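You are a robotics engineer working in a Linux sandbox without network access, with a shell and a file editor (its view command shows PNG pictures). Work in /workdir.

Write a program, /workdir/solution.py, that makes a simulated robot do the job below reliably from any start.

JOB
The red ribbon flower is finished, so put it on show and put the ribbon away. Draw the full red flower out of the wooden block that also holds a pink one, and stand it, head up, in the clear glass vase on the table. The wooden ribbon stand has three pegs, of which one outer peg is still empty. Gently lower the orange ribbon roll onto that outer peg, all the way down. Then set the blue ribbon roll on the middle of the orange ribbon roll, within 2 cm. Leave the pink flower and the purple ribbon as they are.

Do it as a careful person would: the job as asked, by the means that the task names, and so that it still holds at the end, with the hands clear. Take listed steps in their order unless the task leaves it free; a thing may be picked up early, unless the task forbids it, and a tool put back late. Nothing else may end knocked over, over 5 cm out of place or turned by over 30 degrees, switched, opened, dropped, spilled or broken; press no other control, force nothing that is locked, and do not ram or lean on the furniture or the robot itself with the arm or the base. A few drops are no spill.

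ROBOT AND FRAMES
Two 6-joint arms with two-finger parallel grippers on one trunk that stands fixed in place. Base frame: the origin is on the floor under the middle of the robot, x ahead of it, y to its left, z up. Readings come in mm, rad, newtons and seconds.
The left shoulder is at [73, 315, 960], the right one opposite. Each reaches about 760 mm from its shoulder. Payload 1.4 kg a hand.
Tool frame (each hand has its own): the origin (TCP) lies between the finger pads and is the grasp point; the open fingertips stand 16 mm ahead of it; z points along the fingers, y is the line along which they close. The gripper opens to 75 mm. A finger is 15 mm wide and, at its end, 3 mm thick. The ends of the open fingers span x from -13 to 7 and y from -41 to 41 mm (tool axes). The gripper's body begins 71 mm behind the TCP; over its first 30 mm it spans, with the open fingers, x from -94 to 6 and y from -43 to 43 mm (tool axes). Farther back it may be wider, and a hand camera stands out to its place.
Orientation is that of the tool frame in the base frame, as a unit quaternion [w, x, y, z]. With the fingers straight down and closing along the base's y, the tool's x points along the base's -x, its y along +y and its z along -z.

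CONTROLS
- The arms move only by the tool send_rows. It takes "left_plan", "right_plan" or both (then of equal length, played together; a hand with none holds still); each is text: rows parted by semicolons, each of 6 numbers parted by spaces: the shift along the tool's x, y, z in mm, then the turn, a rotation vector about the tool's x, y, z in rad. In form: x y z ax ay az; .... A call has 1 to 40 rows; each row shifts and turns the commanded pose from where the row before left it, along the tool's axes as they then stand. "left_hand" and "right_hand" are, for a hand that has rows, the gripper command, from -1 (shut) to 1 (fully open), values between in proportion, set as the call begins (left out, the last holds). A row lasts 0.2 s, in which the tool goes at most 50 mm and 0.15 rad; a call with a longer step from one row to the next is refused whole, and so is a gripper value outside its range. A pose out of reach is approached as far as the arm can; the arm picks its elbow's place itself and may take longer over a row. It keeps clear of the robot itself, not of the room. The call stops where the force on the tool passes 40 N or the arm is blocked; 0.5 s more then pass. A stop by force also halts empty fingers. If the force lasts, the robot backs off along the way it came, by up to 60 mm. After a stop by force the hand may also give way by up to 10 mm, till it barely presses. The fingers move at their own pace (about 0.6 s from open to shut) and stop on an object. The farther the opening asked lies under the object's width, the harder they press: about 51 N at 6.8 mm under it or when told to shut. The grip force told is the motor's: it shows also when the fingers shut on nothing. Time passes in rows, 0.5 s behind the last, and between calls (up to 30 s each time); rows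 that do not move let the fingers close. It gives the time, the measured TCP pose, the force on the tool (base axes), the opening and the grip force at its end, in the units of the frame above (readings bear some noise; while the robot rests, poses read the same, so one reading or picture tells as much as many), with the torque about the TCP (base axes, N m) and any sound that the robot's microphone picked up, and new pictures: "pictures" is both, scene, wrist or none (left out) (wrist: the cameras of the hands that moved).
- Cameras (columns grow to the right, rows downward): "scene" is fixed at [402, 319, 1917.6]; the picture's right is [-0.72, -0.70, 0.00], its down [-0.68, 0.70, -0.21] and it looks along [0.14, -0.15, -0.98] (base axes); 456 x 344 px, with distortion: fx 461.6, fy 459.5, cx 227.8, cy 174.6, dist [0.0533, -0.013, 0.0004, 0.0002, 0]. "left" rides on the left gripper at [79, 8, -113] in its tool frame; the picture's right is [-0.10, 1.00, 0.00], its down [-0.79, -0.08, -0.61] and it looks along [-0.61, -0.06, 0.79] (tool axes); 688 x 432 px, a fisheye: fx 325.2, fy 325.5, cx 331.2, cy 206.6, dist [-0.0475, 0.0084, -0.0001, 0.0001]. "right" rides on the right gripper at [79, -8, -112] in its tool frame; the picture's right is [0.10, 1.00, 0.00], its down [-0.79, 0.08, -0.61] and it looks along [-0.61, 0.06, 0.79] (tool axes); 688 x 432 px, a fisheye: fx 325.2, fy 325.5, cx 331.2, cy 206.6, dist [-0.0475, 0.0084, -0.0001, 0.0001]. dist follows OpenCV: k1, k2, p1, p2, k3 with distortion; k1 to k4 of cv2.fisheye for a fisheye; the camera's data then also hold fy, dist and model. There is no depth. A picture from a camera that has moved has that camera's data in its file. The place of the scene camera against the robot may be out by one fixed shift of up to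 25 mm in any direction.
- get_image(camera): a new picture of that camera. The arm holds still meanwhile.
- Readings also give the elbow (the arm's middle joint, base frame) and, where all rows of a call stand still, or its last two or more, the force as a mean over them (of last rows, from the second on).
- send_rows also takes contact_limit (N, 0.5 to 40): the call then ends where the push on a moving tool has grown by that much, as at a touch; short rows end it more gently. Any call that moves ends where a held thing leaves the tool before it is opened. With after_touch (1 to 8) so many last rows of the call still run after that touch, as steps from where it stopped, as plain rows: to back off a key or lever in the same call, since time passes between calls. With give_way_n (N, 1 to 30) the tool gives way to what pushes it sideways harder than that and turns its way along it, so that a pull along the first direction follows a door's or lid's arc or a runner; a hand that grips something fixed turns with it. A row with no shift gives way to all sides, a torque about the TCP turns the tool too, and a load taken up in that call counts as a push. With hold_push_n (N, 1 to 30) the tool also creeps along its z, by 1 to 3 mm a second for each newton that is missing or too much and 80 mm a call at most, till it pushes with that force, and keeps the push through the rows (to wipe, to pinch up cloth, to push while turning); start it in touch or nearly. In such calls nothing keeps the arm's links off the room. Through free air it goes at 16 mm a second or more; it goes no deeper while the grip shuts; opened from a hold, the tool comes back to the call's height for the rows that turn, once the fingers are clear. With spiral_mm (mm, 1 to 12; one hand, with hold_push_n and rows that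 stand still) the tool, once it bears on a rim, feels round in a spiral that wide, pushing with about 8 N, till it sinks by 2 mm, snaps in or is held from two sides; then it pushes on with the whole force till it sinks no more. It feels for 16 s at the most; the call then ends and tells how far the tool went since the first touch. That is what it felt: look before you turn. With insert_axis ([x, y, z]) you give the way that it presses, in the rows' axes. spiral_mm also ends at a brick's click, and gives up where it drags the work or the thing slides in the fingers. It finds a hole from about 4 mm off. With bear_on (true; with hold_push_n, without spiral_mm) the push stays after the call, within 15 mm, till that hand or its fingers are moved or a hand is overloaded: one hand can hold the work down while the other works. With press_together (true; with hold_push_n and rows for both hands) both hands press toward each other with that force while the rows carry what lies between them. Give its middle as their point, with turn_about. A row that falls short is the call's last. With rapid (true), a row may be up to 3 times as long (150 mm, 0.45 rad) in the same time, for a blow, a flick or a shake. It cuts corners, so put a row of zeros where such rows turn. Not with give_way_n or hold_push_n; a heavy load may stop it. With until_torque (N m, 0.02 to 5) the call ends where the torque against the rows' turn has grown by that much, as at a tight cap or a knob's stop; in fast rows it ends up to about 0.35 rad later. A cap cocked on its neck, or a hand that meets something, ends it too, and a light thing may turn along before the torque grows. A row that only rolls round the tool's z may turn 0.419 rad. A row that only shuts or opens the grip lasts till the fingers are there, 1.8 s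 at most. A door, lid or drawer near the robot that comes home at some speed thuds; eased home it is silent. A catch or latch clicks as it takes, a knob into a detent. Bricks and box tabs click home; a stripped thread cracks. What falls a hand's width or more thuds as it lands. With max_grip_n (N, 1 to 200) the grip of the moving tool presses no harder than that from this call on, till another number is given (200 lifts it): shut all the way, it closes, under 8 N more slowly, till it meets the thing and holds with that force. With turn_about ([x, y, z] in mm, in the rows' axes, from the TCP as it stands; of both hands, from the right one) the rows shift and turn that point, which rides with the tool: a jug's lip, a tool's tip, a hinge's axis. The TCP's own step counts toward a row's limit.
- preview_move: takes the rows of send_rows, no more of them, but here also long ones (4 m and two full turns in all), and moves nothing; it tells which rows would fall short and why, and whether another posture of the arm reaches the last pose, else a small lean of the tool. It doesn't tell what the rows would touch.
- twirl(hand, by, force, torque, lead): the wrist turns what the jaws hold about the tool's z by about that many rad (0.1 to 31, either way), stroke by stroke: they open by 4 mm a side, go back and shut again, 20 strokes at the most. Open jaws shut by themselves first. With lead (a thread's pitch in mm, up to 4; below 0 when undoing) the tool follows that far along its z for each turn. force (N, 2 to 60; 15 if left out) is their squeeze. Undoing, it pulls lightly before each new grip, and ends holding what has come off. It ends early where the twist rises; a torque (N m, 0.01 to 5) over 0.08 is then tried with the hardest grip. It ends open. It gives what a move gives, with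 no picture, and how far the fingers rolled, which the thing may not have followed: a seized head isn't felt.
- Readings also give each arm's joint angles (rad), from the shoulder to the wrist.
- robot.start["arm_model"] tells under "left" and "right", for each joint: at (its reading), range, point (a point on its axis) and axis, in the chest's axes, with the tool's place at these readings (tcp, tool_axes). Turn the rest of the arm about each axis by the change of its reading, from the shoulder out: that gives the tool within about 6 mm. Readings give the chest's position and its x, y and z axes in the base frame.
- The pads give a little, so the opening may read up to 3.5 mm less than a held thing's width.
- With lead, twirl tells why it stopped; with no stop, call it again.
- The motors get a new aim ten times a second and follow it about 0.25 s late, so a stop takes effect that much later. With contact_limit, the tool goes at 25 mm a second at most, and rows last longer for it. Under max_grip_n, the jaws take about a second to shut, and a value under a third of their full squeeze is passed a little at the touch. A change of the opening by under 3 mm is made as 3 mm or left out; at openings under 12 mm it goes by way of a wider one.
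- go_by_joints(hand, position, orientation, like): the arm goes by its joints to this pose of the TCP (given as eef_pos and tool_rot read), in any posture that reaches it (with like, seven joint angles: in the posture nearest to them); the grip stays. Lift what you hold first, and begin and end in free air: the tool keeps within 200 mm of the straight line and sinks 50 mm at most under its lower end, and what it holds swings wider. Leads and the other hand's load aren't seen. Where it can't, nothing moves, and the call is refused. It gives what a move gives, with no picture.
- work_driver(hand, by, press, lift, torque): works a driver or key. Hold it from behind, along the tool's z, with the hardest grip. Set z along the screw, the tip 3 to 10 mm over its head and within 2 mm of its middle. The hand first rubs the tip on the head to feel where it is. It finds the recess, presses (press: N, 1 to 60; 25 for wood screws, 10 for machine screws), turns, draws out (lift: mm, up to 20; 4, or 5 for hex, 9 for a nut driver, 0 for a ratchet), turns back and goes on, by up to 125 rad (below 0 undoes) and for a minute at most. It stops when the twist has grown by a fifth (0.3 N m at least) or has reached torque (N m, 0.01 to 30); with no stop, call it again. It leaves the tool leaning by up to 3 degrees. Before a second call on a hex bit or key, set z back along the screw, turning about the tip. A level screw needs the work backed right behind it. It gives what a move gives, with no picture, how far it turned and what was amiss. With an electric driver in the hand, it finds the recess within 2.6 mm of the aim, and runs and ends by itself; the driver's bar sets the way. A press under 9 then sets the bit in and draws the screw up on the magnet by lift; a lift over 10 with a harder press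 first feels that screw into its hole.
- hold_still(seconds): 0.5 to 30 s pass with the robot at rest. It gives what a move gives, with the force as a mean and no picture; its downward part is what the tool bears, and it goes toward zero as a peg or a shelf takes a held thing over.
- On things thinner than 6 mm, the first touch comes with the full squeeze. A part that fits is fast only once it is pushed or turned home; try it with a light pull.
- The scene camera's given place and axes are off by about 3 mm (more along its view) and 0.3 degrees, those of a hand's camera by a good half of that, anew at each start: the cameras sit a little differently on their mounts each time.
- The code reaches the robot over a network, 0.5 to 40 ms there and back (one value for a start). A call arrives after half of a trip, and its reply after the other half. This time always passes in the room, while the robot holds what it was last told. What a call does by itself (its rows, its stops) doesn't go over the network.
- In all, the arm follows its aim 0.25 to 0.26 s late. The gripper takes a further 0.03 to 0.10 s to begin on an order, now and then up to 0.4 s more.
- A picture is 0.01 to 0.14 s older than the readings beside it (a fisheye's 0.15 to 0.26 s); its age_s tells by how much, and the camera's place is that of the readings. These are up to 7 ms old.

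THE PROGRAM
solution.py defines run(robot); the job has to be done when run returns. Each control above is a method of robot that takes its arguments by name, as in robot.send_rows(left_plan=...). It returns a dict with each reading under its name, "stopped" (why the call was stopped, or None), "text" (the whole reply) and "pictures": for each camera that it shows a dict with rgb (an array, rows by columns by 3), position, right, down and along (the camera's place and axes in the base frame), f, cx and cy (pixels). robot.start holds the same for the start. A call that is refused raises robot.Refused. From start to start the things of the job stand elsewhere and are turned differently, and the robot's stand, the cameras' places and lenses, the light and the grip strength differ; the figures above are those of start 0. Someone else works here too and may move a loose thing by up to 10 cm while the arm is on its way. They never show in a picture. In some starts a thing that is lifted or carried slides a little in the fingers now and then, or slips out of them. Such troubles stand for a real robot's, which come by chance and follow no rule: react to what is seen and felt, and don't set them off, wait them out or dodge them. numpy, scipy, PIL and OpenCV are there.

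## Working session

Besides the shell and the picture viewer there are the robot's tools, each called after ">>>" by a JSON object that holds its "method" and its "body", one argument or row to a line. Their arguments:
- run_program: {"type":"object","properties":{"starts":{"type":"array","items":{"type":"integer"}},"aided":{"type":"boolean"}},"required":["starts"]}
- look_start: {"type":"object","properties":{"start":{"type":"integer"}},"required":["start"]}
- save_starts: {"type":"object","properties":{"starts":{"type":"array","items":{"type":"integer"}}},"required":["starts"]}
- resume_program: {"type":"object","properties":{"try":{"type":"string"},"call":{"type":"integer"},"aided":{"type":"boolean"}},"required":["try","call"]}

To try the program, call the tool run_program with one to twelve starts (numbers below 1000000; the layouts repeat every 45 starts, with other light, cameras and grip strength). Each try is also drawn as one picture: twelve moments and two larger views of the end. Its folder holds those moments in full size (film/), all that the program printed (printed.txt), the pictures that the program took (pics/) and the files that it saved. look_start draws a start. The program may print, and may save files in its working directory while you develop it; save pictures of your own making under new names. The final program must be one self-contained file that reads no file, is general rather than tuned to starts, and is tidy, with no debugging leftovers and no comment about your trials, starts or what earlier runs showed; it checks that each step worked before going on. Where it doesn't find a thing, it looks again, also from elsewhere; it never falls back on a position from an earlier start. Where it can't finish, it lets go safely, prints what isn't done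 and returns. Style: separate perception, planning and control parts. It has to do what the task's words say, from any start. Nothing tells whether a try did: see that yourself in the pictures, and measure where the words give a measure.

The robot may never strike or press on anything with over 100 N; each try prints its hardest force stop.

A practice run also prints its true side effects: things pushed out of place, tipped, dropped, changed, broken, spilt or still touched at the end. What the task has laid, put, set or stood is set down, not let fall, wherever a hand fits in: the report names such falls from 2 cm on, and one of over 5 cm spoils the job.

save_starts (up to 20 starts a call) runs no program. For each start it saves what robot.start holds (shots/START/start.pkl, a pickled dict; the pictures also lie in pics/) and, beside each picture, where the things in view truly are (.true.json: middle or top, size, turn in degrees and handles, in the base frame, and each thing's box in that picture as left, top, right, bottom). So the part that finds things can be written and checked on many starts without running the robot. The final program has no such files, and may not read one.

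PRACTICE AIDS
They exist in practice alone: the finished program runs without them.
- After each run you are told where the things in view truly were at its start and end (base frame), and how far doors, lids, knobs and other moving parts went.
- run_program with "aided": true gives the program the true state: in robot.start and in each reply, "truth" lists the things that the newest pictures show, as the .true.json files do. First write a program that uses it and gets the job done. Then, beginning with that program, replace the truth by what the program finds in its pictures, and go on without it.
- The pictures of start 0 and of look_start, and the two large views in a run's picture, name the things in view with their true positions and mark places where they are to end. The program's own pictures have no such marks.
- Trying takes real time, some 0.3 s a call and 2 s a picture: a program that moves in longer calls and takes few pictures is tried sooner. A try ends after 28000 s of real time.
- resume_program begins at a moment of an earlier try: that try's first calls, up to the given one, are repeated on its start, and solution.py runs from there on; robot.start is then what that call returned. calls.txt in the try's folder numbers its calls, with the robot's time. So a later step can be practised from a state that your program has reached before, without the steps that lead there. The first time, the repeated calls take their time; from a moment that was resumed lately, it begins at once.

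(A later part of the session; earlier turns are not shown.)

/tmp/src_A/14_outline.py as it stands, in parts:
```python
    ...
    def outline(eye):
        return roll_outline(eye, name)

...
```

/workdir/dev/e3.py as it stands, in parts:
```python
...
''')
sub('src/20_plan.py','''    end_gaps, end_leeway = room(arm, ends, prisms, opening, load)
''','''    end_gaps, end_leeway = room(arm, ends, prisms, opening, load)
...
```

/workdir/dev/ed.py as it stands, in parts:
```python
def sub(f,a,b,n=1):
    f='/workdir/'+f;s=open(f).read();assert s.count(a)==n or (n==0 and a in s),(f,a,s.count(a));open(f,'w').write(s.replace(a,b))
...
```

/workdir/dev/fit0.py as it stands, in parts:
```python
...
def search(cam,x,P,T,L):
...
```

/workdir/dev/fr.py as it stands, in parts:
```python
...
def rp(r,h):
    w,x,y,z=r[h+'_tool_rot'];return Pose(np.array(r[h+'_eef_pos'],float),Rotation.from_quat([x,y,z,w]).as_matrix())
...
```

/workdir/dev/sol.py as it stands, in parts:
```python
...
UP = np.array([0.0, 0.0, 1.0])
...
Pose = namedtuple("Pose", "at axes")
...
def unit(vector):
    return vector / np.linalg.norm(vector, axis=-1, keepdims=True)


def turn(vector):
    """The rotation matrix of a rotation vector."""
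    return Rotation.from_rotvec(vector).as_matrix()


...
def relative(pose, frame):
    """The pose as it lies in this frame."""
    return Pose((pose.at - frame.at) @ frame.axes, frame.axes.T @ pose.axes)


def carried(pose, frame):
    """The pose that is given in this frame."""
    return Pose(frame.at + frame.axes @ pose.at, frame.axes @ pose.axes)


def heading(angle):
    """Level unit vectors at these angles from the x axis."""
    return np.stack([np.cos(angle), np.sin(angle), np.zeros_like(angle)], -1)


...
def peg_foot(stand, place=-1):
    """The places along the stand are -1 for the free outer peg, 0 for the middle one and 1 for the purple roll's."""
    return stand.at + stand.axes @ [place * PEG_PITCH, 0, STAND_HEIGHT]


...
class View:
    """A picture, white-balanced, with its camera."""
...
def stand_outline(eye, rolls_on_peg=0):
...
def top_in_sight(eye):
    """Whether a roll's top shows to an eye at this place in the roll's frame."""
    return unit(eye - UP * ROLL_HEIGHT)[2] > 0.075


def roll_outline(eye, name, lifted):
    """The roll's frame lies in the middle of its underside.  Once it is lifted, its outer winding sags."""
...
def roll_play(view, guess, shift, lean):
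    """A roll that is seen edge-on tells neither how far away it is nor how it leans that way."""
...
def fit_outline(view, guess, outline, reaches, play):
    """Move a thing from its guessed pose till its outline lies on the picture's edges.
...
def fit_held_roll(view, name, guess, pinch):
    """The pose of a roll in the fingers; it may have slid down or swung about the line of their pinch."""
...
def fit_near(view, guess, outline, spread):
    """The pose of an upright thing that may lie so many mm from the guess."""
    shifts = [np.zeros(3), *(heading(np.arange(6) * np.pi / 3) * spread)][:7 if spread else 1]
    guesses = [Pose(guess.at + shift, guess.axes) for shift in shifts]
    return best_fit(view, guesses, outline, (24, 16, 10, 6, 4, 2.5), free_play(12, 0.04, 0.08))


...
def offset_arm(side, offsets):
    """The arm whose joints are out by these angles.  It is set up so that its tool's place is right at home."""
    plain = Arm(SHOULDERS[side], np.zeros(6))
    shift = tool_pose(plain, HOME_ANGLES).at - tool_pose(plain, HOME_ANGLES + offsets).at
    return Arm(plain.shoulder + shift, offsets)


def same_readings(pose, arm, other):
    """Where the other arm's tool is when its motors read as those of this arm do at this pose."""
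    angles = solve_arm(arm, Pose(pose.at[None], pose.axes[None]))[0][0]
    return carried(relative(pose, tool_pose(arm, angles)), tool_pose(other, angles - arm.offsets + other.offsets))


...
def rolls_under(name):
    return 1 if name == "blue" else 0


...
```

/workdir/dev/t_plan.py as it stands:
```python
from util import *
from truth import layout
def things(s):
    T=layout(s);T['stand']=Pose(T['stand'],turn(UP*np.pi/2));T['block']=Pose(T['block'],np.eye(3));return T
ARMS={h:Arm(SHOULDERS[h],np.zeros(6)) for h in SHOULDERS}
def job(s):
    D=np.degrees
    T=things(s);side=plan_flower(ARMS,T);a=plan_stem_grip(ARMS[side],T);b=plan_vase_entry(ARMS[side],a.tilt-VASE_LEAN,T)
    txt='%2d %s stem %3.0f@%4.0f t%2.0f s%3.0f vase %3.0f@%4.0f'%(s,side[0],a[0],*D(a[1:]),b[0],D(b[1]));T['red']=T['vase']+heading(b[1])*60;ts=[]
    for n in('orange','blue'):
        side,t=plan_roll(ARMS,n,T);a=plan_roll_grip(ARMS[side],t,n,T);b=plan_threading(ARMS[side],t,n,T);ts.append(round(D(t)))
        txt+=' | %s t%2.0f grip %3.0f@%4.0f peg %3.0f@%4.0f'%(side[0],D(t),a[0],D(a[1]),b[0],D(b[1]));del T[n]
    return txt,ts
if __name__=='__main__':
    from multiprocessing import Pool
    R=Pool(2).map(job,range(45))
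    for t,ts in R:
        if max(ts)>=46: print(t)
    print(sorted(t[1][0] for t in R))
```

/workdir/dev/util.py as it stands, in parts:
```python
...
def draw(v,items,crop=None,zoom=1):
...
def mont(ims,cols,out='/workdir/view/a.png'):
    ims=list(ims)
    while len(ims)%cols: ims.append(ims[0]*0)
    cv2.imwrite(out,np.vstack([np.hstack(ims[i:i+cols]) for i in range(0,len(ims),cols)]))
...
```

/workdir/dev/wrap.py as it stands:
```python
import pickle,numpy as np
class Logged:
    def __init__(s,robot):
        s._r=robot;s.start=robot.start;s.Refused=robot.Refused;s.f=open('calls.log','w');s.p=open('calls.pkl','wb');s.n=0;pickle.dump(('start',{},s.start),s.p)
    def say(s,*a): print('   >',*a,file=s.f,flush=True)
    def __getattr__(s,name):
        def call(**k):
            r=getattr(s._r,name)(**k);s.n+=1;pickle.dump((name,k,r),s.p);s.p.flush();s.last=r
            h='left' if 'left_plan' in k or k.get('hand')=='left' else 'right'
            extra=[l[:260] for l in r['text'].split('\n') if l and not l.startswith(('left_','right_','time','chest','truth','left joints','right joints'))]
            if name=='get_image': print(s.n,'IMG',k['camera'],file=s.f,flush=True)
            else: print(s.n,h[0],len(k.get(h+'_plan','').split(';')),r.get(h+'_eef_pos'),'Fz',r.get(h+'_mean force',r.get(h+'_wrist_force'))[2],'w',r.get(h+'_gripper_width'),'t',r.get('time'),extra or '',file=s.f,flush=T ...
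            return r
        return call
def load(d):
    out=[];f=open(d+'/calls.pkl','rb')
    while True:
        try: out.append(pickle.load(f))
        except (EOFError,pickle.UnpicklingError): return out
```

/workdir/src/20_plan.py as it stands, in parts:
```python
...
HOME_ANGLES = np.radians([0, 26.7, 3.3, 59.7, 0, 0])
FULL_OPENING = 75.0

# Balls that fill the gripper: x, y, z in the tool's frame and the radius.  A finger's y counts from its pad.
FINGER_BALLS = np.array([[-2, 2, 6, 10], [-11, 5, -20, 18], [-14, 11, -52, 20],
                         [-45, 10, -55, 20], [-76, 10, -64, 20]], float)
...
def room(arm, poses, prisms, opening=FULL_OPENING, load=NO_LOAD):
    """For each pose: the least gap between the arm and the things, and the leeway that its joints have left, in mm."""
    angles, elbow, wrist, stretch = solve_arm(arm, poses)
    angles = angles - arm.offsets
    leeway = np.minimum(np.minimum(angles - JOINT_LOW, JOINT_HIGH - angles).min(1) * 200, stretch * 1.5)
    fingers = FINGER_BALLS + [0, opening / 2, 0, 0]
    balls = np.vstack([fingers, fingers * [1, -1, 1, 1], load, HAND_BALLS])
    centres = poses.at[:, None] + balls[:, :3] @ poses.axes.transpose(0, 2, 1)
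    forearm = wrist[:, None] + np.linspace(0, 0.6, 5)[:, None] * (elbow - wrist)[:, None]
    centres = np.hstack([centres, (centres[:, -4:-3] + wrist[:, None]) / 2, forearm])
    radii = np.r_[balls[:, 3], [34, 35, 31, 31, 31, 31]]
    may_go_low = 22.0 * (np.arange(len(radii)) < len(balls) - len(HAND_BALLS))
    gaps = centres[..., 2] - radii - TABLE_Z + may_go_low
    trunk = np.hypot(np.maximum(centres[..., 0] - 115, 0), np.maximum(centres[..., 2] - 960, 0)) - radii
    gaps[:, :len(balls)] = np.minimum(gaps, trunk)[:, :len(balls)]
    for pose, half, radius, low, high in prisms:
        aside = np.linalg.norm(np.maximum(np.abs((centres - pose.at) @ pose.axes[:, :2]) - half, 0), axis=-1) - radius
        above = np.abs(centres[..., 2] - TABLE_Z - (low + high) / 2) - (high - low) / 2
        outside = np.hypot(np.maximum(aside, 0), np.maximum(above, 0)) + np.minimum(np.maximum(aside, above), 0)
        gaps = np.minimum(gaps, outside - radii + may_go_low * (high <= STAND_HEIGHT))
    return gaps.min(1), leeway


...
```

```bash
cd /workdir; python dev/bias.py $(ls runs | grep -e '^031' -e '^033' -e '^034') 2>&1 | tail -40
```

```text
031_start116 orange top 10 [-3.4 -0.5 -0.3] sd [0.6 0.3 0.3] below [-2.4 -0.3 -0.8]
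031_start116 blue top 8 [-0.6  0.1 -0.4] sd [0.4 0.3 0.3] below [-0.2  0.1 -0.2]
031_start135 orange top 16 [-1.1  0.7  0.9] sd [0.4 0.4 0.3] below [-1.   1.3  0.7]
031_start135 blue top 19 [-1.8  0.8 -0.1] sd [0.5 0.3 0.5] below [-1.9  0.7 -0.5]
031_start141 orange top 6 [ 0.1 -0.1  0.1] sd [0.1 0.2 0.2] below [-0.7 -0.  -1. ]
031_start141 blue top 2 [-0.5  0.5 -0.9] sd [0.1 0.1 0.4] below [-0.8  0.4 -0.2]
031_start225 orange top 7 [-0.3  0.5  1.3] sd [0.3 0.3 1. ] below [-0.8  0.8  1. ]
031_start225 blue top 14 [ 2.  -0.9 -2.5] sd [2.7 1.1 2.4] below [-1.1  0.1  0.1]
031_start90 orange top 8 [-1.1  0.9 -0.1] sd [0.4 0.3 0.9] below [-0.6  0.9  0.1]
031_start90 blue top 15 [-0.7  0.4  0.1] sd [1.2 0.2 0.7] below [-0.6  0.1  0.6]
031_start96 orange top 7 [-0.   0.1  0.2] sd [0.2 0.4 0.3] below [0.1 0.3 0.2]
031_start96 blue top 11 [ 0.3  0.3 -0.3] sd [0.5 0.3 0.3] below [-0.6 -0.3 -0.8]
033_start2 orange top 4 [-0.3 -0.2 -0.2] sd [0.2 0.1 0.3] below [-0.  -0.2  0.1]
033_start2 blue top 7 [ 0.5  0.1 -0.6] sd [0.3 0.3 0.1] below [0.6 0.3 0.1]
033_start3 orange top 13 [-1.6 -0.3 -0.4] sd [0.3 0.3 0.4] below [-1.2 -0.1 -0.1]
033_start3 blue top 7 [ 0.5  0.1 -0.4] sd [0.3 0.3 0.4] below [ 0.5  0.5 -0.1]
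033_start49 orange top 8 [24.2 34.5 -0.9] sd [24.4 34.4  1.1] below [21.7 30.9  0.2]
033_start49 blue top 5 [ 0.1 -0.  -0. ] sd [0.2 0.2 0.1] below [ 0.2  0.2 -0.4]
033_start5 orange top 5 [-1.3 -0.2 -0.2] sd [0.1 0.3 0.3] below [-0.8  0.1 -0. ]
033_start5 blue top 4 [-0.5  0.  -0. ] sd [0.2 0.3 0.2] below [-0.7  0.1 -0.2]
034_start47 orange top 4 [-0.1 -0.  -0.3] sd [0.2 0.4 0.3] below [-0.3 -0.3 -0.1]
034_start47 blue top 6 [ 0.6  0.2 -0. ] sd [0.3 0.4 0.2] below [0.6 0.2 0.1]
034_start48 orange top 2 [-1.2 -0.3 -0.2] sd [0.3 0.3 0. ] below [-1.1 -0.3 -0.5]
034_start48 blue top 2 [ 0.2 -0.2 -0.3] sd [0.2 0.3 0.1] below [ 0.2  0.4 -0.4]
034_start49 orange top 13 [-1.3 -0.2 -0.3] sd [0.4 0.4 0.3] below [-0.4 -0.2 -0.2]
034_start49 blue top 5 [ 0.7  0.1 -0.4] sd [0.2 0.2 0.2] below [ 0.7  0.  -0.2]
034_start52 orange top 0  sd  below 
034_start54 orange top 5 [-0.7  0.   0.1] sd [0.1 0.2 0.4] below 
```

```bash
cd /workdir; cat dev/q2.py; cat dev/wrap.py; ls runs/035_start4513/pics | head -50 | tr '\n' ' '; cat dev/replay.py
```

```text
import sys; sys.path.insert(0,'/workdir/dev')
from util import *
from wrap import load
ims=[]
for run,ns in eval(sys.argv[1]):
    C=load('/workdir/runs/'+run)
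    for n in ns:
        name,k,r=C[n];im=r['pictures'][k['camera']]['rgb'][::-1,::-1,::-1]
        im=np.ascontiguousarray(im[20:280,190:520]) if k['camera']!='scene' and len(sys.argv)<4 else np.ascontiguousarray(cv2.resize(im,(660,414)))
        if len(sys.argv)<4: im=cv2.resize(im,None,fx=1.3,fy=1.3,interpolation=cv2.INTER_CUBIC)
        cv2.putText(im,f'{run} {n}',(3,12),0,0.45,(0,255,255),1);ims.append(im)
mont(ims,int(sys.argv[2]))
import pickle,numpy as np
class Logged:
    def __init__(s,robot):
        s._r=robot;s.start=robot.start;s.Refused=robot.Refused;s.f=open('calls.log','w');s.p=open('calls.pkl','wb');s.n=0;pickle.dump(('start',{},s.start),s.p)
    def say(s,*a): print('   >',*a,file=s.f,flush=True)
    def __getattr__(s,name):
        def call(**k):
            r=getattr(s._r,name)(**k);s.n+=1;pickle.dump((name,k,r),s.p);s.p.flush();s.last=r
            h='left' if 'left_plan' in k or k.get('hand')=='left' else 'right'
            extra=[l[:260] for l in r['text'].split('\n') if l and not l.startswith(('left_','right_','time','chest','truth','left joints','right joints'))]
            if name=='get_image': print(s.n,'IMG',k['camera'],file=s.f,flush=True)
            else: print(s.n,h[0],len(k.get(h+'_plan','').split(';')),r.get(h+'_eef_pos'),'Fz',r.get(h+'_mean force',r.get(h+'_wrist_force'))[2],'w',r.get(h+'_gripper_width'),'t',r.get('time'),extra or '',file=s.f,flush=True)
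            return r
        return call
def load(d):
    out=[];f=open(d+'/calls.pkl','rb')
    while True:
        try: out.append(pickle.load(f))
        except (EOFError,pickle.UnpicklingError): return out
000_left.json 000_left.png 000_right.json 000_right.png 000_scene.json 000_scene.png 011_scene.json 011_scene.png 014_left.json 014_left.png 017_left.json 017_left.png 022_left.json 022_left.png 024_left.json 024_left.png 032_left.json 032_left.png 035_left.json 035_left.png 038_left.json 038_left.png 040_left.json 040_left.png 043_left.json 043_left.png 050_left.json 050_left.png 053_scene.json 053_scene.png 056_right.json 056_right.png 059_right.json 059_right.png 062_right.json 062_right.png 065_right.json 065_right.png 067_right.json 067_right.png 075_right.json 075_right.png 077_right.json 077_right.png 080_right.json 080_right.png 082_right.json 082_right.png 085_right.json 085_right.png """Smoke test: feeds the replies of a logged run to the present program, keeping in step by the pictures."""
import sys; sys.path.insert(0,'/workdir/dev')
import sol,hooks
from wrap import load
class End(BaseException): pass
class Replay:
    class Refused(Exception): pass
    def __init__(s,C): s.C=C;s.start=C[0][2];s.i=0;s.last=s.start
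    def send_rows(s,**k):
        while s.i+1<len(s.C) and s.C[s.i+1][0]=='send_rows':
            grip='max_grip_n' in s.C[s.i+1][1]
            if grip and 'max_grip_n' not in k: break
            s.i+=1;s.last=s.C[s.i][2]
            if grip or 'max_grip_n' not in k: break
        return s.last
    def get_image(s,**k):
        s.i+=1
        while s.i<len(s.C) and s.C[s.i][0]!='get_image': s.last=s.C[s.i][2];s.i+=1
        if s.i>=len(s.C) or s.C[s.i][1]!=k: raise End
        for h in s.hands:
            if h.side==k['camera']: h.reply=s.last
        return s.C[s.i][2]
if __name__=='__main__':
    R=Replay(load('/workdir/runs/'+sys.argv[1]));R.hands=[]
    init=sol.Hand.__init__
    def hi(s,*a): init(s,*a);R.hands.append(s)
    sol.Hand.__init__=hi
    if len(sys.argv)>2: hooks.install(lambda *a:print(R.i,*a))
    try: sol.run(R)
    except End: pass
    print('replayed',R.i,'of',len(R.C)-1)
```

```bash
cd /workdir; ls dev; cat dev/util.py; cat dev/fr.py
```

```text
__pycache__
base.py
bias.py
bias2.py
build.sh
c1.py
c2.py
c3.py
cal.pkl
calib_roll.py
crop.py
devsol.py
e1.py
e2.py
e3.py
ed.py
fake.py
faults.json
faults.py
fit0.py
fit1.py
fits.pkl
fr.py
g1.py
glass.pkl
held.pkl
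hooks.py
j0.py
j1.py
j2.py
j3.py
j4.py
j5.py
je.pkl
je.py
kin0.py
lg.sh
mk_glass.py
mk_held.py
mm.py
mont.py
moved.py
moves.json
o1.py
o2.py
ov.py
q.py
q2.py
q3.py
q4.py
r1.py
replay.py
safe_solution.py
show.sh
slides.py
sol.py
sups.py
t_body.py
t_body_an.py
t_glass.py
t_held.py
t_lev.py
t_lev2.py
t_plan.py
t_pre.py
t_pre2.py
t_purple.py
t_rim.py
t_rim2.py
t_rim3.py
t_roll.py
t_scene.py
t_stand.py
t_stand2.py
t_state.py
t_tw.py
t_yaw.py
tr.py
truth.py
tv.py
util.py
vs.py
wrap.py
x_cal.py
x_hop.py
z1.py
z2.py
z3.py
z4.py
import sol,pickle,sys,time,glob
from sol import *
from base import pose,CAL
np.set_printoptions(precision=2,suppress=True,linewidth=170)
def hview(r,h='right',C=None):
    v=View(r['pictures'][h]);p,R=pose(r,h);D=R@(CAL[h] if C is None else C)@R.T;v.axes=D@v.axes;v.origin=p+D@(v.origin-p);return v
def draw(v,items,crop=None,zoom=1):
    im=np.clip(v.rgb[...,::-1]*255,0,255).astype(np.uint8);im=cv2.resize(im,None,fx=zoom,fy=zoom,interpolation=cv2.INTER_CUBIC)
    for fit,outline in items:
        for e in outline((v.origin-fit.at)@fit.axes):
            t,n,ok,vis=trace_edge(v,fit,e,2.5);u=v.project(fit.at+e.points@fit.axes.T)
            for a,b,o in zip(u,t,ok):
                if abs(a).max()<2000: cv2.circle(im,tuple(np.int32(((a+.5)*zoom-.5)*16)),int(8*zoom**.7),(0,255,0) if o and np.linalg.norm(a-b)<1 else (0,255,255) if o else (255,0,255),-1,shift=4)
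    if crop is not None:
        c=np.int32(v.project(crop[0])*zoom);w=int(crop[1]*zoom/2);im=cv2.copyMakeBorder(im,2*w,2*w,2*w,2*w,0);im=im[c[1]+w:c[1]+3*w,c[0]+w:c[0]+3*w]
        if im.shape[:2]!=(2*w,2*w): im=np.zeros((2*w,2*w,3),np.uint8)
    return np.ascontiguousarray(im[::-1,::-1])
def mont(ims,cols,out='/workdir/view/a.png'):
    ims=list(ims)
    while len(ims)%cols: ims.append(ims[0]*0)
    cv2.imwrite(out,np.vstack([np.hstack(ims[i:i+cols]) for i in range(0,len(ims),cols)]))
def lean(f): return np.degrees(f.axes[:2,2])
import sys; sys.path.insert(0,'/workdir/dev')
from util import *
from wrap import load
def rp(r,h):
    w,x,y,z=r[h+'_tool_rot'];return Pose(np.array(r[h+'_eef_pos'],float),Rotation.from_quat([x,y,z,w]).as_matrix())
def ik(h,p): return solve_arm(Arm(SHOULDERS[h],np.zeros(6)),Pose(p.at[None],p.axes[None]))[0][0]
def track(run):
    C=load('/workdir/runs/'+run);cmd={h:rp(C[0][2],h) for h in SHOULDERS};last={h:C[0][2] for h in SHOULDERS};out=[];bad={h:False for h in SHOULDERS}
    for n,(name,k,r) in enumerate(C):
        if name!='send_rows': continue
        h='left' if 'left_plan' in k else 'right';c0=c=cmd[h]
        for row in k[h+'_plan'].split(';'):
            v=np.array(row.split(),float);c=Pose(c.at+c.axes@v[:3],c.axes@turn(v[3:]))
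        cmd[h]=c
        if r['stopped'] or 'out of reach' in r['text']: bad[h]=True
        if not bad[h]: out.append((n,h,ik(h,c0),ik(h,c),ik(h,rp(last[h],h)),ik(h,rp(r,h)),r[h+'_gripper_width'],np.delete(r[h+'_joint angles'],2)))
        last[h]=r
    return out
if __name__=='__main__':
    np.set_printoptions(precision=0,suppress=True,linewidth=200,formatter={'float':lambda x:'%5.0f'%x})
    for n,h,c0,c1,q0,q1,w,J in track(sys.argv[1])[int(sys.argv[2]):int(sys.argv[3])]:
        print('%3d'%n,h[0],'dcmd',(c1-c0)*1e3,'dq',(q1-q0)*1e3,'lag',(c1-q1)*1e3,w)
```

```bash
cd /workdir; sed -n '/come_over_peg/,$p' runs/035_start4513/calls.log | head -16 | cut -c1-170; cat dev/mk_held.py; cat dev/t_held.py
```

```text
   > == come_over_peg
62 r 12 [680.4, -165.9, 906.2] Fz -1.3 w 53.1 t 102.8 
63 IMG right
   > fit_near at [686.8 -76.  761.2] lean [-0.2 -0. ] yaw 90 sup 0.88
   > offs [ 0.2 -0.3  0.2  0.4 -0.8 -2.8]
   > fit_held_roll at [ 685.3 -163.5  880.7] lean [ 0.3 -0.2] yaw 111 sup 0.72
   > M h 25.6 shift [1.1 2. ] by [-0.2 -0.3] lag [-0.3 -2.2  3. ] held [14.4  0.7 20.9]
   > == line_up (0, 0)
64 r 16 [681.7, -160.3, 890.4] Fz 2.3 w 53.2 t 107.5 
65 IMG right
   > fit_near at [687.  -79.2 760. ] lean [-0.1 -0.1] yaw 90 sup 0.84
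   > offs [ 0.2 -0.3  0.2  0.4 -0.9 -2.8]
   > fit_held_roll at [ 686.5 -158.3  864.9] lean [ 0.1 -0.2] yaw 109 sup 0.71
   > M h 10.5 shift [ 0.1 -6.2] by [-0.2 -0.1] lag [0.1 1.5 6.8] held [14.6  0.4 20.5]
66 r 17 [681.1, -165.7, 885.2] Fz 0.4 w 53.2 t 111.8 
67 IMG right
import sys,os; sys.path.insert(0,'/workdir/dev')
from ov import *
def mk(run):
    C,cases=held_cases(run);out=[]
    for name in ROLLS:
        cs=[c for c in cases if c[1]==name and c[4]>-45];cs=[cs[i] for i in sorted(set(np.linspace(0,len(cs)-1,6).astype(int)))] if cs else []
        for c in cs:
            T=C[c[0]][2]['truth'];roll=[t for t in T if t['name']=='ribbon roll' and t['centre'][2]>815]
            if not roll or not [t for t in T if t['name']=='ribbon stand']: continue
            v,P,f,r=refit(C,c);t=max(roll,key=lambda t:t['centre'][2])
            out.append(dict(run=run,name=name,n=c[0],pic=C[c[0]][2]['pictures'][C[c[0]][1]['camera']],cam=(v.origin,v.axes),P=tuple(P),guess=(r.at,r.axes),true=np.array(t['centre']),sup=f.support))
    return out
if __name__=='__main__':
    from multiprocessing import Pool
    D=pickle.load(open('/workdir/dev/held.pkl','rb')) if os.path.exists('/workdir/dev/held.pkl') else []
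    D+=sum(Pool(2).map(mk,sys.argv[1:]),[]);pickle.dump(D,open('/workdir/dev/held.pkl','wb'));print(len(D))
import sys; sys.path.insert(0,'/workdir/dev')
from util import *
D=pickle.load(open('/workdir/dev/held.pkl','rb'))
for d in D:
    d['v']=v=View(d['pic']);v.origin,v.axes=d['cam']
def test(label,outline,reaches=(4,3,2.5,2.5),slack=(3,0.06,0.1),show=True):
    G={}
    for d in D:
        f=fit_outline(d['v'],Pose(*d['guess']),lambda e:outline(e,d['name']),reaches,slack);left=d['P'][1][:,1]
        G.setdefault((d['name'],d['run']),[]).append(np.r_[(f.at+f.axes[:,2]*12.3-d['true'])@np.c_[np.cross(left,UP),left,UP],f.support])
    for name in ROLLS:
        m=np.array([np.mean(g,0) for k,g in G.items() if k[0]==name]);s=np.array([np.std(g,0) for k,g in G.items() if k[0]==name])
        print('%-10s'%label,name[0],'mean',m.mean(0),'sd',m[:,:3].std(0),'in',s[:,0].mean().round(2),' '.join('%.1f'%x for x in m[:,0]) if show else '')
```

```bash
cd /workdir; cat dev/ov.py; cat > dev/thr.py <<'EOF'
"""threading cases from logged runs: view (in the logged frame), stand and roll guesses, true relative place"""
import sys,re,glob; sys.path.insert(0,'/workdir/dev')
from util import *
from wrap import load
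from fr import rp
def parse(l):
    at=np.array(re.search(r'at \[(.*?)\]',l)[1].split(),float);le=np.radians(np.array(re.search(r'lean \[(.*?)\]',l)[1].split(),float));yaw=np.radians(float(re.search(r'yaw (\S+)',l)[1]))
    return at,turn([-le[1],le[0],0])@turn(UP*yaw)
def cases(run):
    C=load('/workdir/runs/'+run);out=[];name=None;st=None
    for l in open(f'/workdir/runs/{run}/calls.log'):
        if l[0].isdigit(): n=int(l.split()[0])
        if '== pick_roll' in l: name=l.split()[-1]
        if '> fit_near' in l: st=parse(l)
        if '> offs' in l: offs=np.radians(np.array(re.search(r'\[(.*?)\]',l)[1].split(),float))
        if '> fit_held_roll' in l: ro=parse(l)
        if ' M h' in l:
            h=float(l.split()[3]);side=C[n][1]['camera'];pic=C[n][2]['pictures'][side];v=View(pic)
            k=n-1
            while C[k][0]!='send_rows': k-=1
            read=rp(C[k][2],side);P=same_readings(read,offset_arm(side,np.zeros(6)),offset_arm(side,offs))
            cam=carried(relative(Pose(v.origin,v.axes),read),P);true=None
            T=C[n][2].get('truth')
            if T:
                peg=[t for t in T if 'peg' in t['name']];s=[t for t in T if t['name']=='ribbon stand'];roll=[t for t in T if t['name']=='ribbon roll' and t['centre'][2]>800]
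                if roll and (peg or s):
                    roll=max(roll,key=lambda t:t['centre'][2])
                    p=np.array(peg[0]['top'][:2]) if peg else np.array(s[0]['centre'][:2])+heading(np.radians(s[0]['yaw']))[:2]*85
                    true=p-np.array(roll['centre'][:2])
            out.append(dict(run=run,name=name,n=n,h=h,pic={k:pic[k] for k in pic},cam=tuple(cam),P=tuple(P),stand=st,roll=ro,true=true))
    return out
def view(d):
    v=View(d['pic']);v.origin,v.axes=d['cam'];return v
if __name__=='__main__':
    ims=[]
    for run,ns in eval(sys.argv[1]):
        for d in cases(run):
            if d['n'] in ns:
                v=view(d);so=lambda e:stand_outline(e,rolls_under(d['name']));s=fit_near(v,Pose(*d['stand']),so,0);r=fit_held_roll(v,d['name'],Pose(*d['roll']),d['P'][1][:,1])
                print(run,d['n'],d['h'],s.support,r.support,'dip',np.degrees(np.arcsin(unit(v.origin-r.at-UP*25)[2])))
                ims.append(draw(v,[(r,partial(roll_outline,name=d['name'],lifted=True))],(r.at+UP*15,190),4))
                ims.append(draw(v,[],(r.at+UP*15,190),4))
    mont(ims,2)
EOF
python dev/thr.py "[('035_start4513',[71]),('033_start3',[0])]"; grep -A3 -m12 "slide_down" runs/033_start3/calls.log | head -20
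```

```text
"""overlay of the logged roll fit"""
import sys,re; sys.path.insert(0,'/workdir/dev')
from util import *
from wrap import load
from fr import rp
from t_plan import things
def held_cases(run):
    C=load('/workdir/runs/'+run);n=0;out=[];name=None
    for l in open(f'/workdir/runs/{run}/calls.log'):
        if l[0].isdigit(): n=int(l.split()[0])
        if '== pick_roll' in l: name=l.split()[-1]
        if 'fit_roll' in l or 'fit_held_roll' in l: yaw=float(re.search(r'yaw (\S+)',l)[1])
        if ' M h' in l:
            held=np.array(re.search(r'held \[(.*?)\]',l)[1].split(),float);out.append((n,name,held,yaw,float(l.split()[3])))
    return C,out
def refit(C,case):
    n,name,held,yaw,h=case;cam=C[n][1]['camera'];v=View(C[n][2]['pictures'][cam]);P=rp(C[n-1][2],cam)
    st=[t for t in C[n][2]['truth'] if t['name']=='ribbon stand'][0]
    S=Pose(at_height(st['centre'],TABLE_Z),turn(UP*np.radians(st['yaw']+180)))
    f=fit_near(v,S,lambda e:stand_outline(e,rolls_under(name)),12)
    v.origin,v.axes=carried(relative(Pose(v.origin,v.axes),f),S);P=carried(relative(P,f),S);f=Fit(*S,f.support)
    r=fit_held_roll(v,name,Pose(P.at+P.axes@held,turn(UP*np.radians(yaw))),P.axes[:,1])
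    return v,P,f,r
if __name__=='__main__':
    ims=[]
    for run,ks in eval(sys.argv[1]):
        C,cases=held_cases(run)
        for k in ks:
            v,P,f,r=refit(C,cases[k]);name=cases[k][1]
            print(run,cases[k][0],name,'roll',r.at,lean(r),r.support,'stand',f.support,[t['centre'] for t in C[cases[k][0]][2]['truth'] if t['name']=='ribbon roll' and t['centre'][2]>800])
            ims.append(draw(v,[(r,lambda e:roll_outline(e,name,True)),(f,lambda e:stand_outline(e,rolls_under(name)))],(r.at+UP*0,220),3))
    mont(ims,2)
035_start4513 71 7.8 0.8333333333333334 0.7051282051282052 dip 10.102168131743392
   > == slide_down (0, 0)
121 r 4 [623.9, -220.5, 881.8] Fz 2.3 w 53.2 t 207.9 
122 IMG right
   > fit_near at [ 629.9 -132.5  759.9] lean [0.1 0. ] yaw 90 sup 0.79
--
   > == slide_down (0, 0)
131 r 4 [627.5, -221.8, 883.3] Fz 1.2 w 53.2 t 222.1 
132 IMG right
   > fit_near at [ 632.  -132.9  760.3] lean [0. 0.] yaw 91 sup 0.80
--
   > == slide_down (-2, 0)
143 r 4 [626.7, -222.7, 880.9] Fz 1.6 w 53.2 t 241.7 
144 IMG right
   > fit_near at [ 632.2 -133.1  760. ] lean [0.1 0.1] yaw 91 sup 0.80
--
   > == slide_down (0, 0)
196 r 4 [628.2, -223.3, 881.0] Fz 0.8 w 55.9 t 324.1 
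197 IMG right
   > fit_near at [ 631.7 -132.3  759.9] lean [0.  0.1] yaw 91 sup 0.71
--
```

View /workdir/view/a.png

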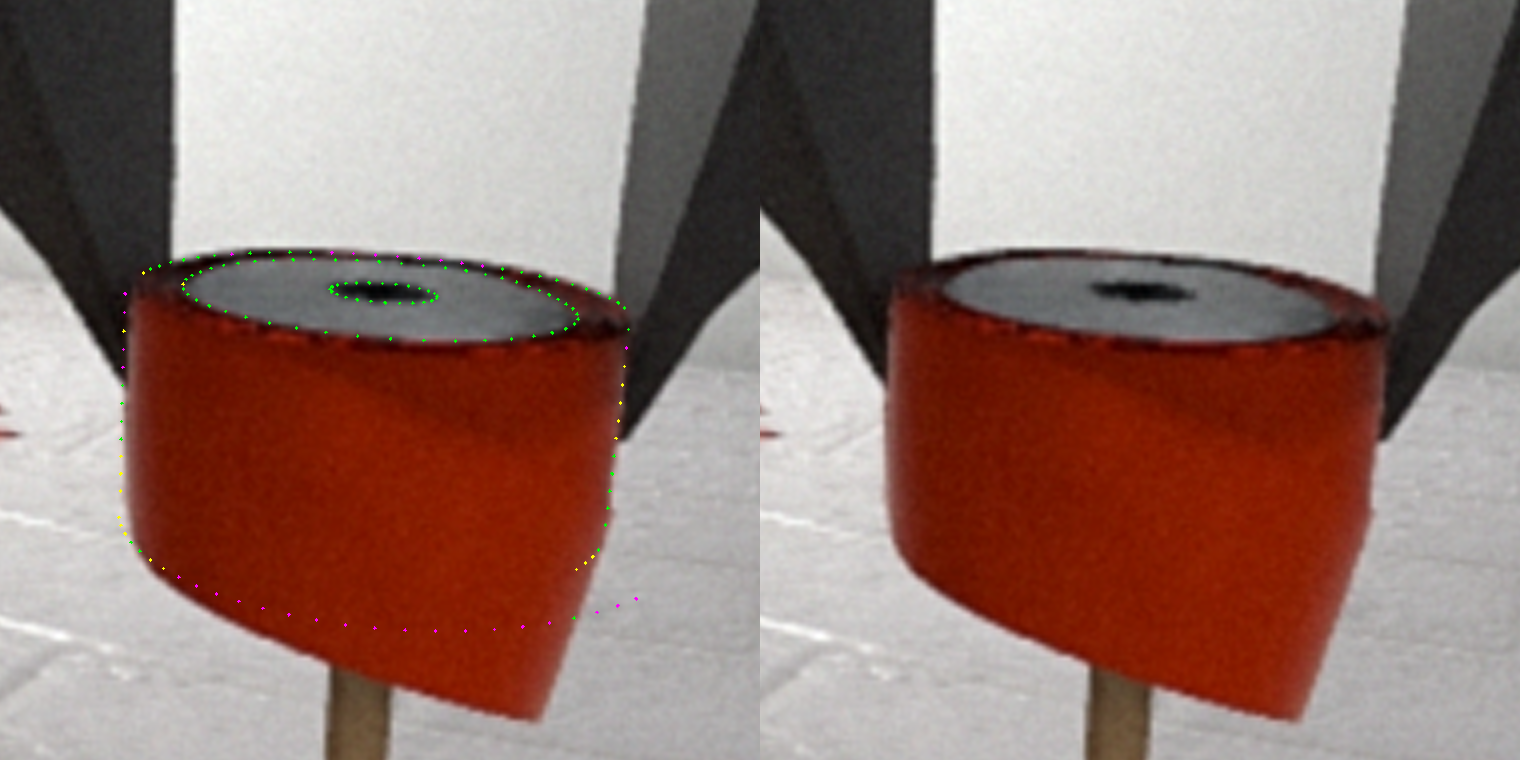

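```bash
cd /workdir; cat > dev/misses.py <<'EOF'
import sys,re,glob,numpy as np
for run in sorted(sum([glob.glob('/workdir/runs/%s*/calls.log'%p) for p in sys.argv[1:]],[])):
    seq=None;last=None
    for l in open(run):
        if '== pick_roll' in l: name=l.split()[-1]
        if ' M h' in l:
            h=float(l.split()[3]);sh=np.array(re.search(r'shift \[(.*?)\]',l)[1].split(),float);lag=np.array(re.search(r'lag \[(.*?)\]',l)[1].split(),float)
            last='h%.1f(%.1f,%.1f)L%.0f'%(h,*sh,lag[2])
            if seq is not None: seq.append(last)
        if '== slide_down' in l: seq=[l.split('slide_down')[1].strip(),last]
        if '== lift_off' in l and seq: print(run.split('/')[-2],name[0],*seq[:7]);seq=None
        if 'rests_on' in l: seq=None
EOF
python dev/misses.py 031 033 034 035
cat > dev/thr_mk.py <<'EOF'
from thr import *
D=[]
for run in sorted(r.split('/')[-1] for p in sys.argv[1:] for r in glob.glob('/workdir/runs/'+p+'*')):
    try: cs=cases(run)
    except Exception as e: print(run,e);continue
    for name in ROLLS:
        c=[d for d in cs if d['name']==name and d['true'] is not None and -12<d['h']<12]
        D+=[c[i] for i in sorted(set(np.linspace(0,len(c)-1,4).astype(int)))] if c else []
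pickle.dump(D,open('/workdir/dev/thr.pkl','wb'));print(len(D),len({d['run'] for d in D}))
EOF
cd dev; ls ../runs | cut -c1-3 | uniq -c | tail -14 | tr '\n' ' '; python thr_mk.py 026 027 028 029 031 033 034
```

```text
031_start116 o (0, 0) h4.2(-0.1,-0.2)L2 h1.9(-2.0,-0.1)L5 h1.2(-3.0,-0.7)L10
031_start135 o (0, 0) h7.4(-0.3,-0.0)L4 h2.9(-0.1,0.1)L5 h-0.2(-0.4,0.2)L8 h-0.1(-2.2,1.2)L13
031_start135 o (0, 0) h4.4(-0.3,-0.7)L1 h1.8(-1.9,0.4)L4 h-0.1(-2.3,0.7)L8
031_start135 b (0, 0) h6.9(0.1,-0.7)L5 h0.7(0.2,0.1)L4 h0.8(-2.4,1.3)L10
031_start135 b (0, 0) h3.2(0.0,-0.4)L3 h0.7(-1.5,0.5)L6 h0.9(-4.4,2.0)L12
031_start225 b (0, 0) h6.1(-0.3,0.5)L10 h5.7(-3.1,1.6)L16
031_start90 o (0, 0) h6.0(0.6,0.1)L2 h2.2(-1.1,0.7)L4 h0.5(-2.0,1.0)L8
031_start90 b (0, 0) h4.8(-0.5,0.2)L-2 h3.4(-1.2,0.6)L2
031_start96 o (0, 0) h7.0(-0.6,0.4)L7 h1.4(-1.0,0.3)L8 h0.7(-2.6,-0.5)L12
031_start96 b (0, 0) h6.1(-0.1,-0.1)L6 h1.3(-2.0,-0.5)L7 h1.0(-3.0,-1.1)L13
033_start2 b (0, 0) h3.7(0.3,0.3)L3 h2.5(-1.5,-0.0)L8
033_start3 o (0, 0) h6.1(-0.4,-0.8)L8 h1.0(0.7,-0.6)L9 h1.0(0.3,-0.7)L15
033_start3 o (0, 0) h8.8(-0.3,0.2)L7 h1.9(0.3,0.3)L6 h0.8(-1.9,-0.0)L11
033_start3 b (0, 0) h4.2(0.6,0.5)L5 h0.9(-1.3,1.1)L7 h0.8(-1.9,1.0)L13
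034_start49 o (0, 0) h3.2(0.4,0.2)L5 h0.9(-0.4,0.3)L9
034_start49 o (0, 0) h5.6(-0.2,0.4)L6 h0.8(-0.5,0.3)L7 h1.1(-0.6,0.3)L13
034_start54 o (0, 0) h6.2(-0.2,-0.8)L9 h0.7(-0.6,-0.8)L10
035_start4513 o (0, 0) h7.8(0.5,-0.4)L9 h1.1(0.5,-0.4)L8 h1.0(-1.7,-0.9)L14
035_start4513 o (0, 0) h9.8(-0.5,-0.3)L6 h1.1(0.5,0.1)L4 h0.9(-2.3,-0.5)L9 h1.0(-3.3,-0.9)L15
035_start4513 o (-2, 0) h5.7(1.1,0.5)L6 h1.0(0.5,0.4)L7 h1.2(-0.3,0.1)L13
035_start4513 o (2, 0) h9.7(-1.8,-0.9)L6 h8.7(-3.0,-0.6)L11
035_start4513 b (0, 0) h8.9(0.3,-0.6)L5 h4.4(-0.3,-0.5)L7 h0.7(-2.2,0.2)L9 h1.0(-2.9,-0.0)L15
035_start4513 b (0, 0) h3.9(-0.1,-0.5)L2 h0.9(-1.9,-0.9)L5 h0.8(-2.6,-1.2)L10
035_start4524 o (0, 0) h6.2(-0.5,0.7)L6 h1.3(-0.9,0.7)L7 h0.7(-1.2,0.6)L12
035_start4524 o (0, 0) h6.4(-0.2,-0.0)L6 h1.8(-1.1,0.1)L8 h0.5(-1.5,0.1)L12
     12 022       6 023      11 024       2 025       1 026       5 027      12 028       5 030       6 031       7 032       4 033       5 034      12 035       1 036 026_start77 [Errno 2] No such file or directory: '/workdir/runs/026_start77/calls.pkl'
138 19
```

```bash
cd /workdir; cat > dev/drift.py <<'EOF'
import sys,re,glob,numpy as np
R=[]
for run in sorted(sum([glob.glob('/workdir/runs/%s*/calls.log'%p) for p in sys.argv[1:]],[])):
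    seq=None;last=None
    for l in open(run):
        m=re.match(r'\d+ [lr] \d+ \[(.*?)\]',l)
        if m: p=np.array(m[1].split(','),float)
        if ' M h' in l:
            h=float(l.split()[3]);sh=np.array(re.search(r'shift \[(.*?)\]',l)[1].split(),float);lag=np.array(re.search(r'lag \[(.*?)\]',l)[1].split(),float)
            last=(h,*sh,lag[2],*p)
            if seq is not None: seq.append(last)
        if '== slide_down' in l: seq=[last]
        if ('== lift_off' in l or 'rests_on' in l) and seq:
            if len(seq)>1:
                a,b=seq[:2];out=np.array([a[4]-60,a[5]+300]);r=np.linalg.norm(out);out/=r
                R.append((r,a[0],a[3],b[0],b[3],np.array(a[1:3])@out,np.array(b[1:3])@out,(np.array(b[4:6])-a[4:6])@out,'rests_on' in l))
            seq=None
R=np.array(R)
for lo,hi in((0,540),(540,610),(610,700)):
    for ok in (1,0):
        r=R[(R[:,0]>lo)&(R[:,0]<=hi)&(R[:,8]==ok)]
        if len(r): print(lo,hi,'ok' if ok else 'miss',len(r),'h0 %.1f lag0 %.1f h1 %.1f lag1 %.1f s0 %.1f s1 %.1f tool out %.1f'%tuple(r[:,1:8].mean(0)),'sd',r[:,7].std().round(1))
r=R[R[:,3]>1.4];print(len(r),np.polyfit(r[:,4]-r[:,2],r[:,7],1),np.polyfit(r[:,2],r[:,7],1), r[:,7].mean())
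EOF
python dev/drift.py 027 028 030 031 033 034 035
cat > dev/thr_t.py <<'EOF'
from thr import *
D=pickle.load(open('/workdir/dev/thr.pkl','rb'))
def prep(d):
    v=view(d);s=fit_near(v,Pose(*d['stand']),lambda e:stand_outline(e,rolls_under(d['name'])),0);return tuple(s)
import os
if not os.path.exists('/workdir/dev/thr_s.pkl'):
    from multiprocessing import Pool
    pickle.dump(Pool(2).map(prep,D),open('/workdir/dev/thr_s.pkl','wb'))
S=pickle.load(open('/workdir/dev/thr_s.pkl','rb'))
for d,s in zip(D,S): d['v']=view(d);d['S']=Fit(*s)
def test(label,outline=lambda e,n:roll_outline(e,n,True),show=True):
    G={}
    for d in D:
        v=d['v'];g=Pose(*d['roll']);f=fit_outline(v,g,lambda e:outline(e,d['name']),(4,3,2.5,2.5),roll_play(v,g,3,0.06));left=d['P'][1][:2,1]
        s=d['S'];top=peg_foot(s)+s.axes[:,2]*(PEG_TOP-STAND_HEIGHT)
        e=d['true']-(top-f.at-f.axes[:,2]*12.3)[:2]
        if np.abs(e).max()<8 and top_in_sight((v.origin-g.at)@g.axes): G.setdefault((d['name'],d['run']),[]).append([e@[left[1],-left[0]],e@left,f.support,np.degrees(np.arcsin(unit(v.origin-f.at-UP*25)[2]))])
    for name in ROLLS:
        m=np.array([np.mean(g,0) for k,g in G.items() if k[0]==name]);m=m[np.argsort(m[:,3])]
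        print('%-10s'%label,name[0],'mean',m.mean(0)[:3],'sd',m[:,:2].std(0),' '.join('%.0f:%.1f'%(x[3],x[0]) for x in m) if show else '')
if __name__=='__main__': test('now')
EOF
cd dev; python thr_t.py
```

```text
0 540 ok 31 h0 6.0 lag0 5.9 h1 0.1 lag1 6.2 s0 -0.0 s1 -0.1 tool out 0.1 sd 0.7
0 540 miss 2 h0 4.4 lag0 5.6 h1 0.9 lag1 8.0 s0 0.2 s1 -0.3 tool out 0.3 sd 0.2
540 610 ok 22 h0 6.4 lag0 6.4 h1 0.2 lag1 6.3 s0 0.1 s1 0.1 tool out 0.0 sd 0.7
540 610 miss 11 h0 6.0 lag0 6.2 h1 1.8 lag1 7.8 s0 -0.1 s1 -0.8 tool out 0.7 sd 0.7
610 700 ok 14 h0 6.7 lag0 6.8 h1 0.0 lag1 6.1 s0 0.3 s1 0.6 tool out -0.2 sd 0.5
610 700 miss 13 h0 9.0 lag0 5.1 h1 3.8 lag1 6.5 s0 1.6 s1 1.4 tool out 0.7 sd 1.0
41 [0.18107211 0.2456391 ] [-0.08108923  0.87399777] 0.4903072615951117
now        o mean [-0.74 -0.05  0.75] sd [0.91 0.26] 4:-0.3 5:-0.2 6:-3.1 11:-0.6 11:-0.8 15:-0.6 16:0.6 16:0.3 17:-1.1 17:-2.0 18:-0.0 20:-0.2 20:-1.4 21:-1.4 22:-0.2
now        b mean [-0.01  0.06  0.88] sd [0.48 0.14] 6:-1.2 7:-0.5 10:0.2 12:0.2 17:0.2 18:0.5 20:0.5 20:-0.2 20:0.3 21:0.1 22:-0.5 27:0.3
```

```bash
cd /workdir/dev; cat > thr_t2.py <<'EOF'
from thr_t import *
def var(core_r=0,core_stray=0.1,hole_stray=0.1,outer_stray=None,outer_r=0,mix=None,lin=False):
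    def f(e,n):
        E=roll_outline(e,n,True)
        if len(E)>4:
            c=E[4];E[4]=c._replace(points=c.points+unit(c.points*[1,1,0])*core_r*(n=='orange'),stray=core_stray,mix=mix or c.mix);E[5]=E[5]._replace(stray=hole_stray)
        for i in range(4):
            c=E[i];E[i]=c._replace(points=c.points+unit(c.points*[1,1,0])*outer_r*(n=='orange'),stray=c.stray*(outer_stray or 1))
        return E
    return f
test('core+.15',var(0.15))
test('corestray.3',var(0.15,0.3))
test('corestray.6',var(0.15,0.6))
test('outer x3',var(0.15,outer_stray=3))
test('outer x.4',var(0.15,outer_stray=.4))
test('grey',var(0.15,mix=GREY))
test('blue',var(0.15,mix=(0,0.5,0.5)))
test('hole.4',var(0.15,hole_stray=.4))
EOF
python thr_t2.py
```

```text
core+.15   o mean [-0.44 -0.05  0.75] sd [0.9  0.26] 4:-0.3 5:-0.2 6:-2.9 11:-0.7 11:-0.7 15:0.0 16:1.1 16:0.6 17:-0.7 17:-1.4 18:0.0 20:-0.2 20:-0.8 21:-0.8 22:0.4
core+.15   b mean [-0.01  0.06  0.88] sd [0.48 0.14] 6:-1.2 7:-0.5 10:0.2 12:0.2 17:0.2 18:0.5 20:0.5 20:-0.2 20:0.3 21:0.1 22:-0.5 27:0.3
corestray.3 o mean [-0.77 -0.08  0.79] sd [0.82 0.28] 4:-0.3 5:-0.0 6:-3.0 11:-0.7 11:-0.6 15:-0.7 16:-0.0 16:0.3 17:-1.3 17:-1.9 18:-0.3 20:-0.4 20:-1.0 21:-1.3 22:-0.4
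corestray.3 b mean [-0.12  0.04  0.92] sd [0.4  0.13] 6:-1.0 7:-0.4 10:0.4 12:-0.2 17:-0.0 18:0.3 20:-0.1 20:0.1 20:-0.0 21:-0.1 22:-0.7 27:0.3
corestray.6 o mean [-0.92 -0.1   0.8 ] sd [0.85 0.29] 4:-0.3 5:0.1 6:-3.1 11:-0.7 11:-0.6 15:-1.1 16:-0.4 16:0.2 17:-1.6 17:-2.2 18:-0.4 20:-0.5 20:-0.9 21:-1.7 22:-0.8
corestray.6 b mean [-0.19  0.04  0.93] sd [0.36 0.13] 6:-0.9 7:-0.4 10:0.4 12:-0.2 17:-0.2 18:0.2 20:-0.4 20:0.0 20:-0.2 21:-0.2 22:-0.7 27:0.3
outer x3   o mean [-0.15 -0.    0.75] sd [1.2  0.26] 4:-0.1 5:-0.8 6:-3.0 11:-1.2 11:-1.3 15:0.6 16:2.2 16:1.0 17:-0.1 17:-0.8 18:0.9 20:0.3 20:-0.7 21:-0.5 22:1.0
outer x3   b mean [0.53 0.1  0.88] sd [0.71 0.16] 6:-1.4 7:0.4 10:0.8 12:1.1 17:0.7 18:0.6 20:1.1 20:1.2 20:1.3 21:0.4 22:-0.0 27:0.3
outer x.4  o mean [-0.71 -0.09  0.69] sd [0.73 0.28] 4:-0.5 5:-0.1 6:-2.6 11:-0.6 11:-0.3 15:-0.9 16:-0.3 16:0.3 17:-1.0 17:-2.1 18:-0.3 20:-0.5 20:-0.3 21:-1.0 22:-0.4
outer x.4  b mean [-0.34  0.05  0.83] sd [0.6  0.13] 6:-1.8 7:-1.0 10:-0.4 12:-0.2 17:-0.3 18:0.4 20:0.4 20:-0.2 20:-0.0 21:-0.4 22:-0.8 27:0.3
grey       o mean [-0.42 -0.05  0.75] sd [0.91 0.26] 4:-0.4 5:-0.4 6:-2.7 11:-1.0 11:-1.0 15:0.4 16:1.4 16:0.6 17:-0.6 17:-0.9 18:-0.1 20:-0.2 20:-0.9 21:-1.0 22:0.5
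grey       b mean [-0.03  0.05  0.87] sd [0.53 0.14] 6:-1.3 7:-0.6 10:0.2 12:-0.0 17:0.5 18:0.4 20:0.5 20:-0.3 20:0.3 21:0.1 22:-0.5 27:0.4
blue       o mean [-0.41 -0.05  0.75] sd [0.9  0.26] 4:-0.4 5:-0.4 6:-2.8 11:-0.8 11:-0.8 15:0.2 16:1.3 16:0.6 17:-0.6 17:-1.1 18:0.0 20:-0.2 20:-0.8 21:-0.8 22:0.5
blue       b mean [-0.06  0.04  0.86] sd [0.56 0.14] 6:-1.4 7:-0.7 10:0.2 12:-0.2 17:0.6 18:0.4 20:0.4 20:-0.3 20:0.2 21:0.0 22:-0.5 27:0.4
hole.4     o mean [-0.37 -0.06  0.77] sd [0.95 0.28] 4:-0.4 5:-0.3 6:-2.8 11:-0.6 11:-0.6 15:-0.1 16:1.5 16:0.7 17:-0.5 17:-1.6 18:0.0 20:-0.9 20:-0.1 21:-0.6 22:0.6
hole.4     b mean [0.08 0.09 0.9 ] sd [0.51 0.14] 6:-1.2 7:-0.4 10:0.0 12:0.4 17:0.2 18:0.6 20:0.6 20:0.1 20:0.5 21:0.1 22:-0.4 27:0.3
```

```bash
cd /workdir; cp -r src src_035; cat > dev/t_plan2.py <<'EOF'
from t_plan import *
if __name__=='__main__':
    from multiprocessing import Pool
    for t,ts in Pool(2).map(job,range(45)): print(t)
EOF
cd dev; OMP_NUM_THREADS=1 python t_plan2.py > /tmp/p0.txt; python - <<'EOF'
from ed import *
sub('src/20_plan.py','''    trunk = np.hypot(np.maximum(centres[..., 0] - 115, 0), np.maximum(centres[..., 2] - 960, 0)) - radii
    gaps[:, :len(balls)] = np.minimum(gaps, trunk)[:, :len(balls)]
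''','''    for front, top in TRUNK_STEPS:
        trunk = np.hypot(np.maximum(centres[..., 0] - front, 0), np.maximum(centres[..., 2] - top, 0)) - radii
        gaps[:, :len(balls)] = np.minimum(gaps, trunk)[:, :len(balls)]
''')
sub('src/20_plan.py','''FULL_OPENING = 75.0
''','''FULL_OPENING = 75.0
# The room that the robot keeps for its trunk: up to this x and this z, in two steps.
TRUNK_STEPS = ((172.0, 862.0), (115.0, 960.0))
''')
EOF
./build.sh; OMP_NUM_THREADS=1 python t_plan2.py > /tmp/p1.txt; diff /tmp/p0.txt /tmp/p1.txt
```

```text
17c17
< 16 l stem  14@ -53 t90 s 10 vase  20@  43 | r t34 grip  24@   3 peg  23@  36 | r t32 grip  24@  45 peg  26@  42
---
> 16 l stem  14@ -53 t90 s 10 vase  20@  43 | r t34 grip  24@  21 peg  23@  36 | r t32 grip  24@  45 peg  26@  42
19c19
< 18 l stem  18@ -62 t90 s 10 vase  27@   9 | r t34 grip  24@  15 peg  23@  36 | r t32 grip  24@  30 peg  26@  42
---
> 18 l stem  18@ -62 t90 s 10 vase  26@  15 | r t34 grip  24@  15 peg  23@  36 | r t32 grip  24@  30 peg  26@  42
21,23c21,23
< 20 l stem  22@ -61 t90 s  0 vase  28@ -18 | r t34 grip  24@ -22 peg  23@  37 | r t32 grip  24@  18 peg  25@  40
< 21 r stem  23@  91 t93 s  0 vase  22@  40 | r t34 grip  23@ -14 peg  23@  36 | r t32 grip  24@  42 peg  26@  42
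< 22 l stem  15@ -57 t87 s 10 vase  20@  34 | r t34 grip  24@   1 peg  23@  36 | r t32 grip  24@  26 peg  26@  42
---
> 20 l stem  22@ -61 t90 s  0 vase  27@ -21 | r t34 grip  24@ -22 peg  23@  37 | r t32 grip  24@  21 peg  25@  40
> 21 r stem  23@  91 t93 s  0 vase  16@  49 | r t34 grip  23@  64 peg  23@  36 | r t32 grip  24@  42 peg  26@  42
> 22 l stem  15@ -57 t87 s 10 vase  20@  34 | r t34 grip  24@   1 peg  23@  36 | r t32 grip  24@  35 peg  26@  42
38c38
< 37 l stem  14@ -53 t90 s 10 vase  24@  24 | r t34 grip  24@   9 peg  23@  36 | r t32 grip  24@  41 peg  26@  42
---
> 37 l stem  14@ -53 t90 s 10 vase  23@  27 | r t34 grip  24@   9 peg  23@  36 | r t32 grip  24@  41 peg  26@  42
45c45
< 44 l stem  14@ -53 t90 s 10 vase  19@  24 | r t34 grip  24@  13 peg  23@  36 | r t32 grip  24@  77 peg  26@  42
---
> 44 l stem  14@ -53 t90 s 10 vase   0@  27 | r t34 grip  24@  13 peg  23@  36 | r t32 grip  24@  77 peg  26@  42
```

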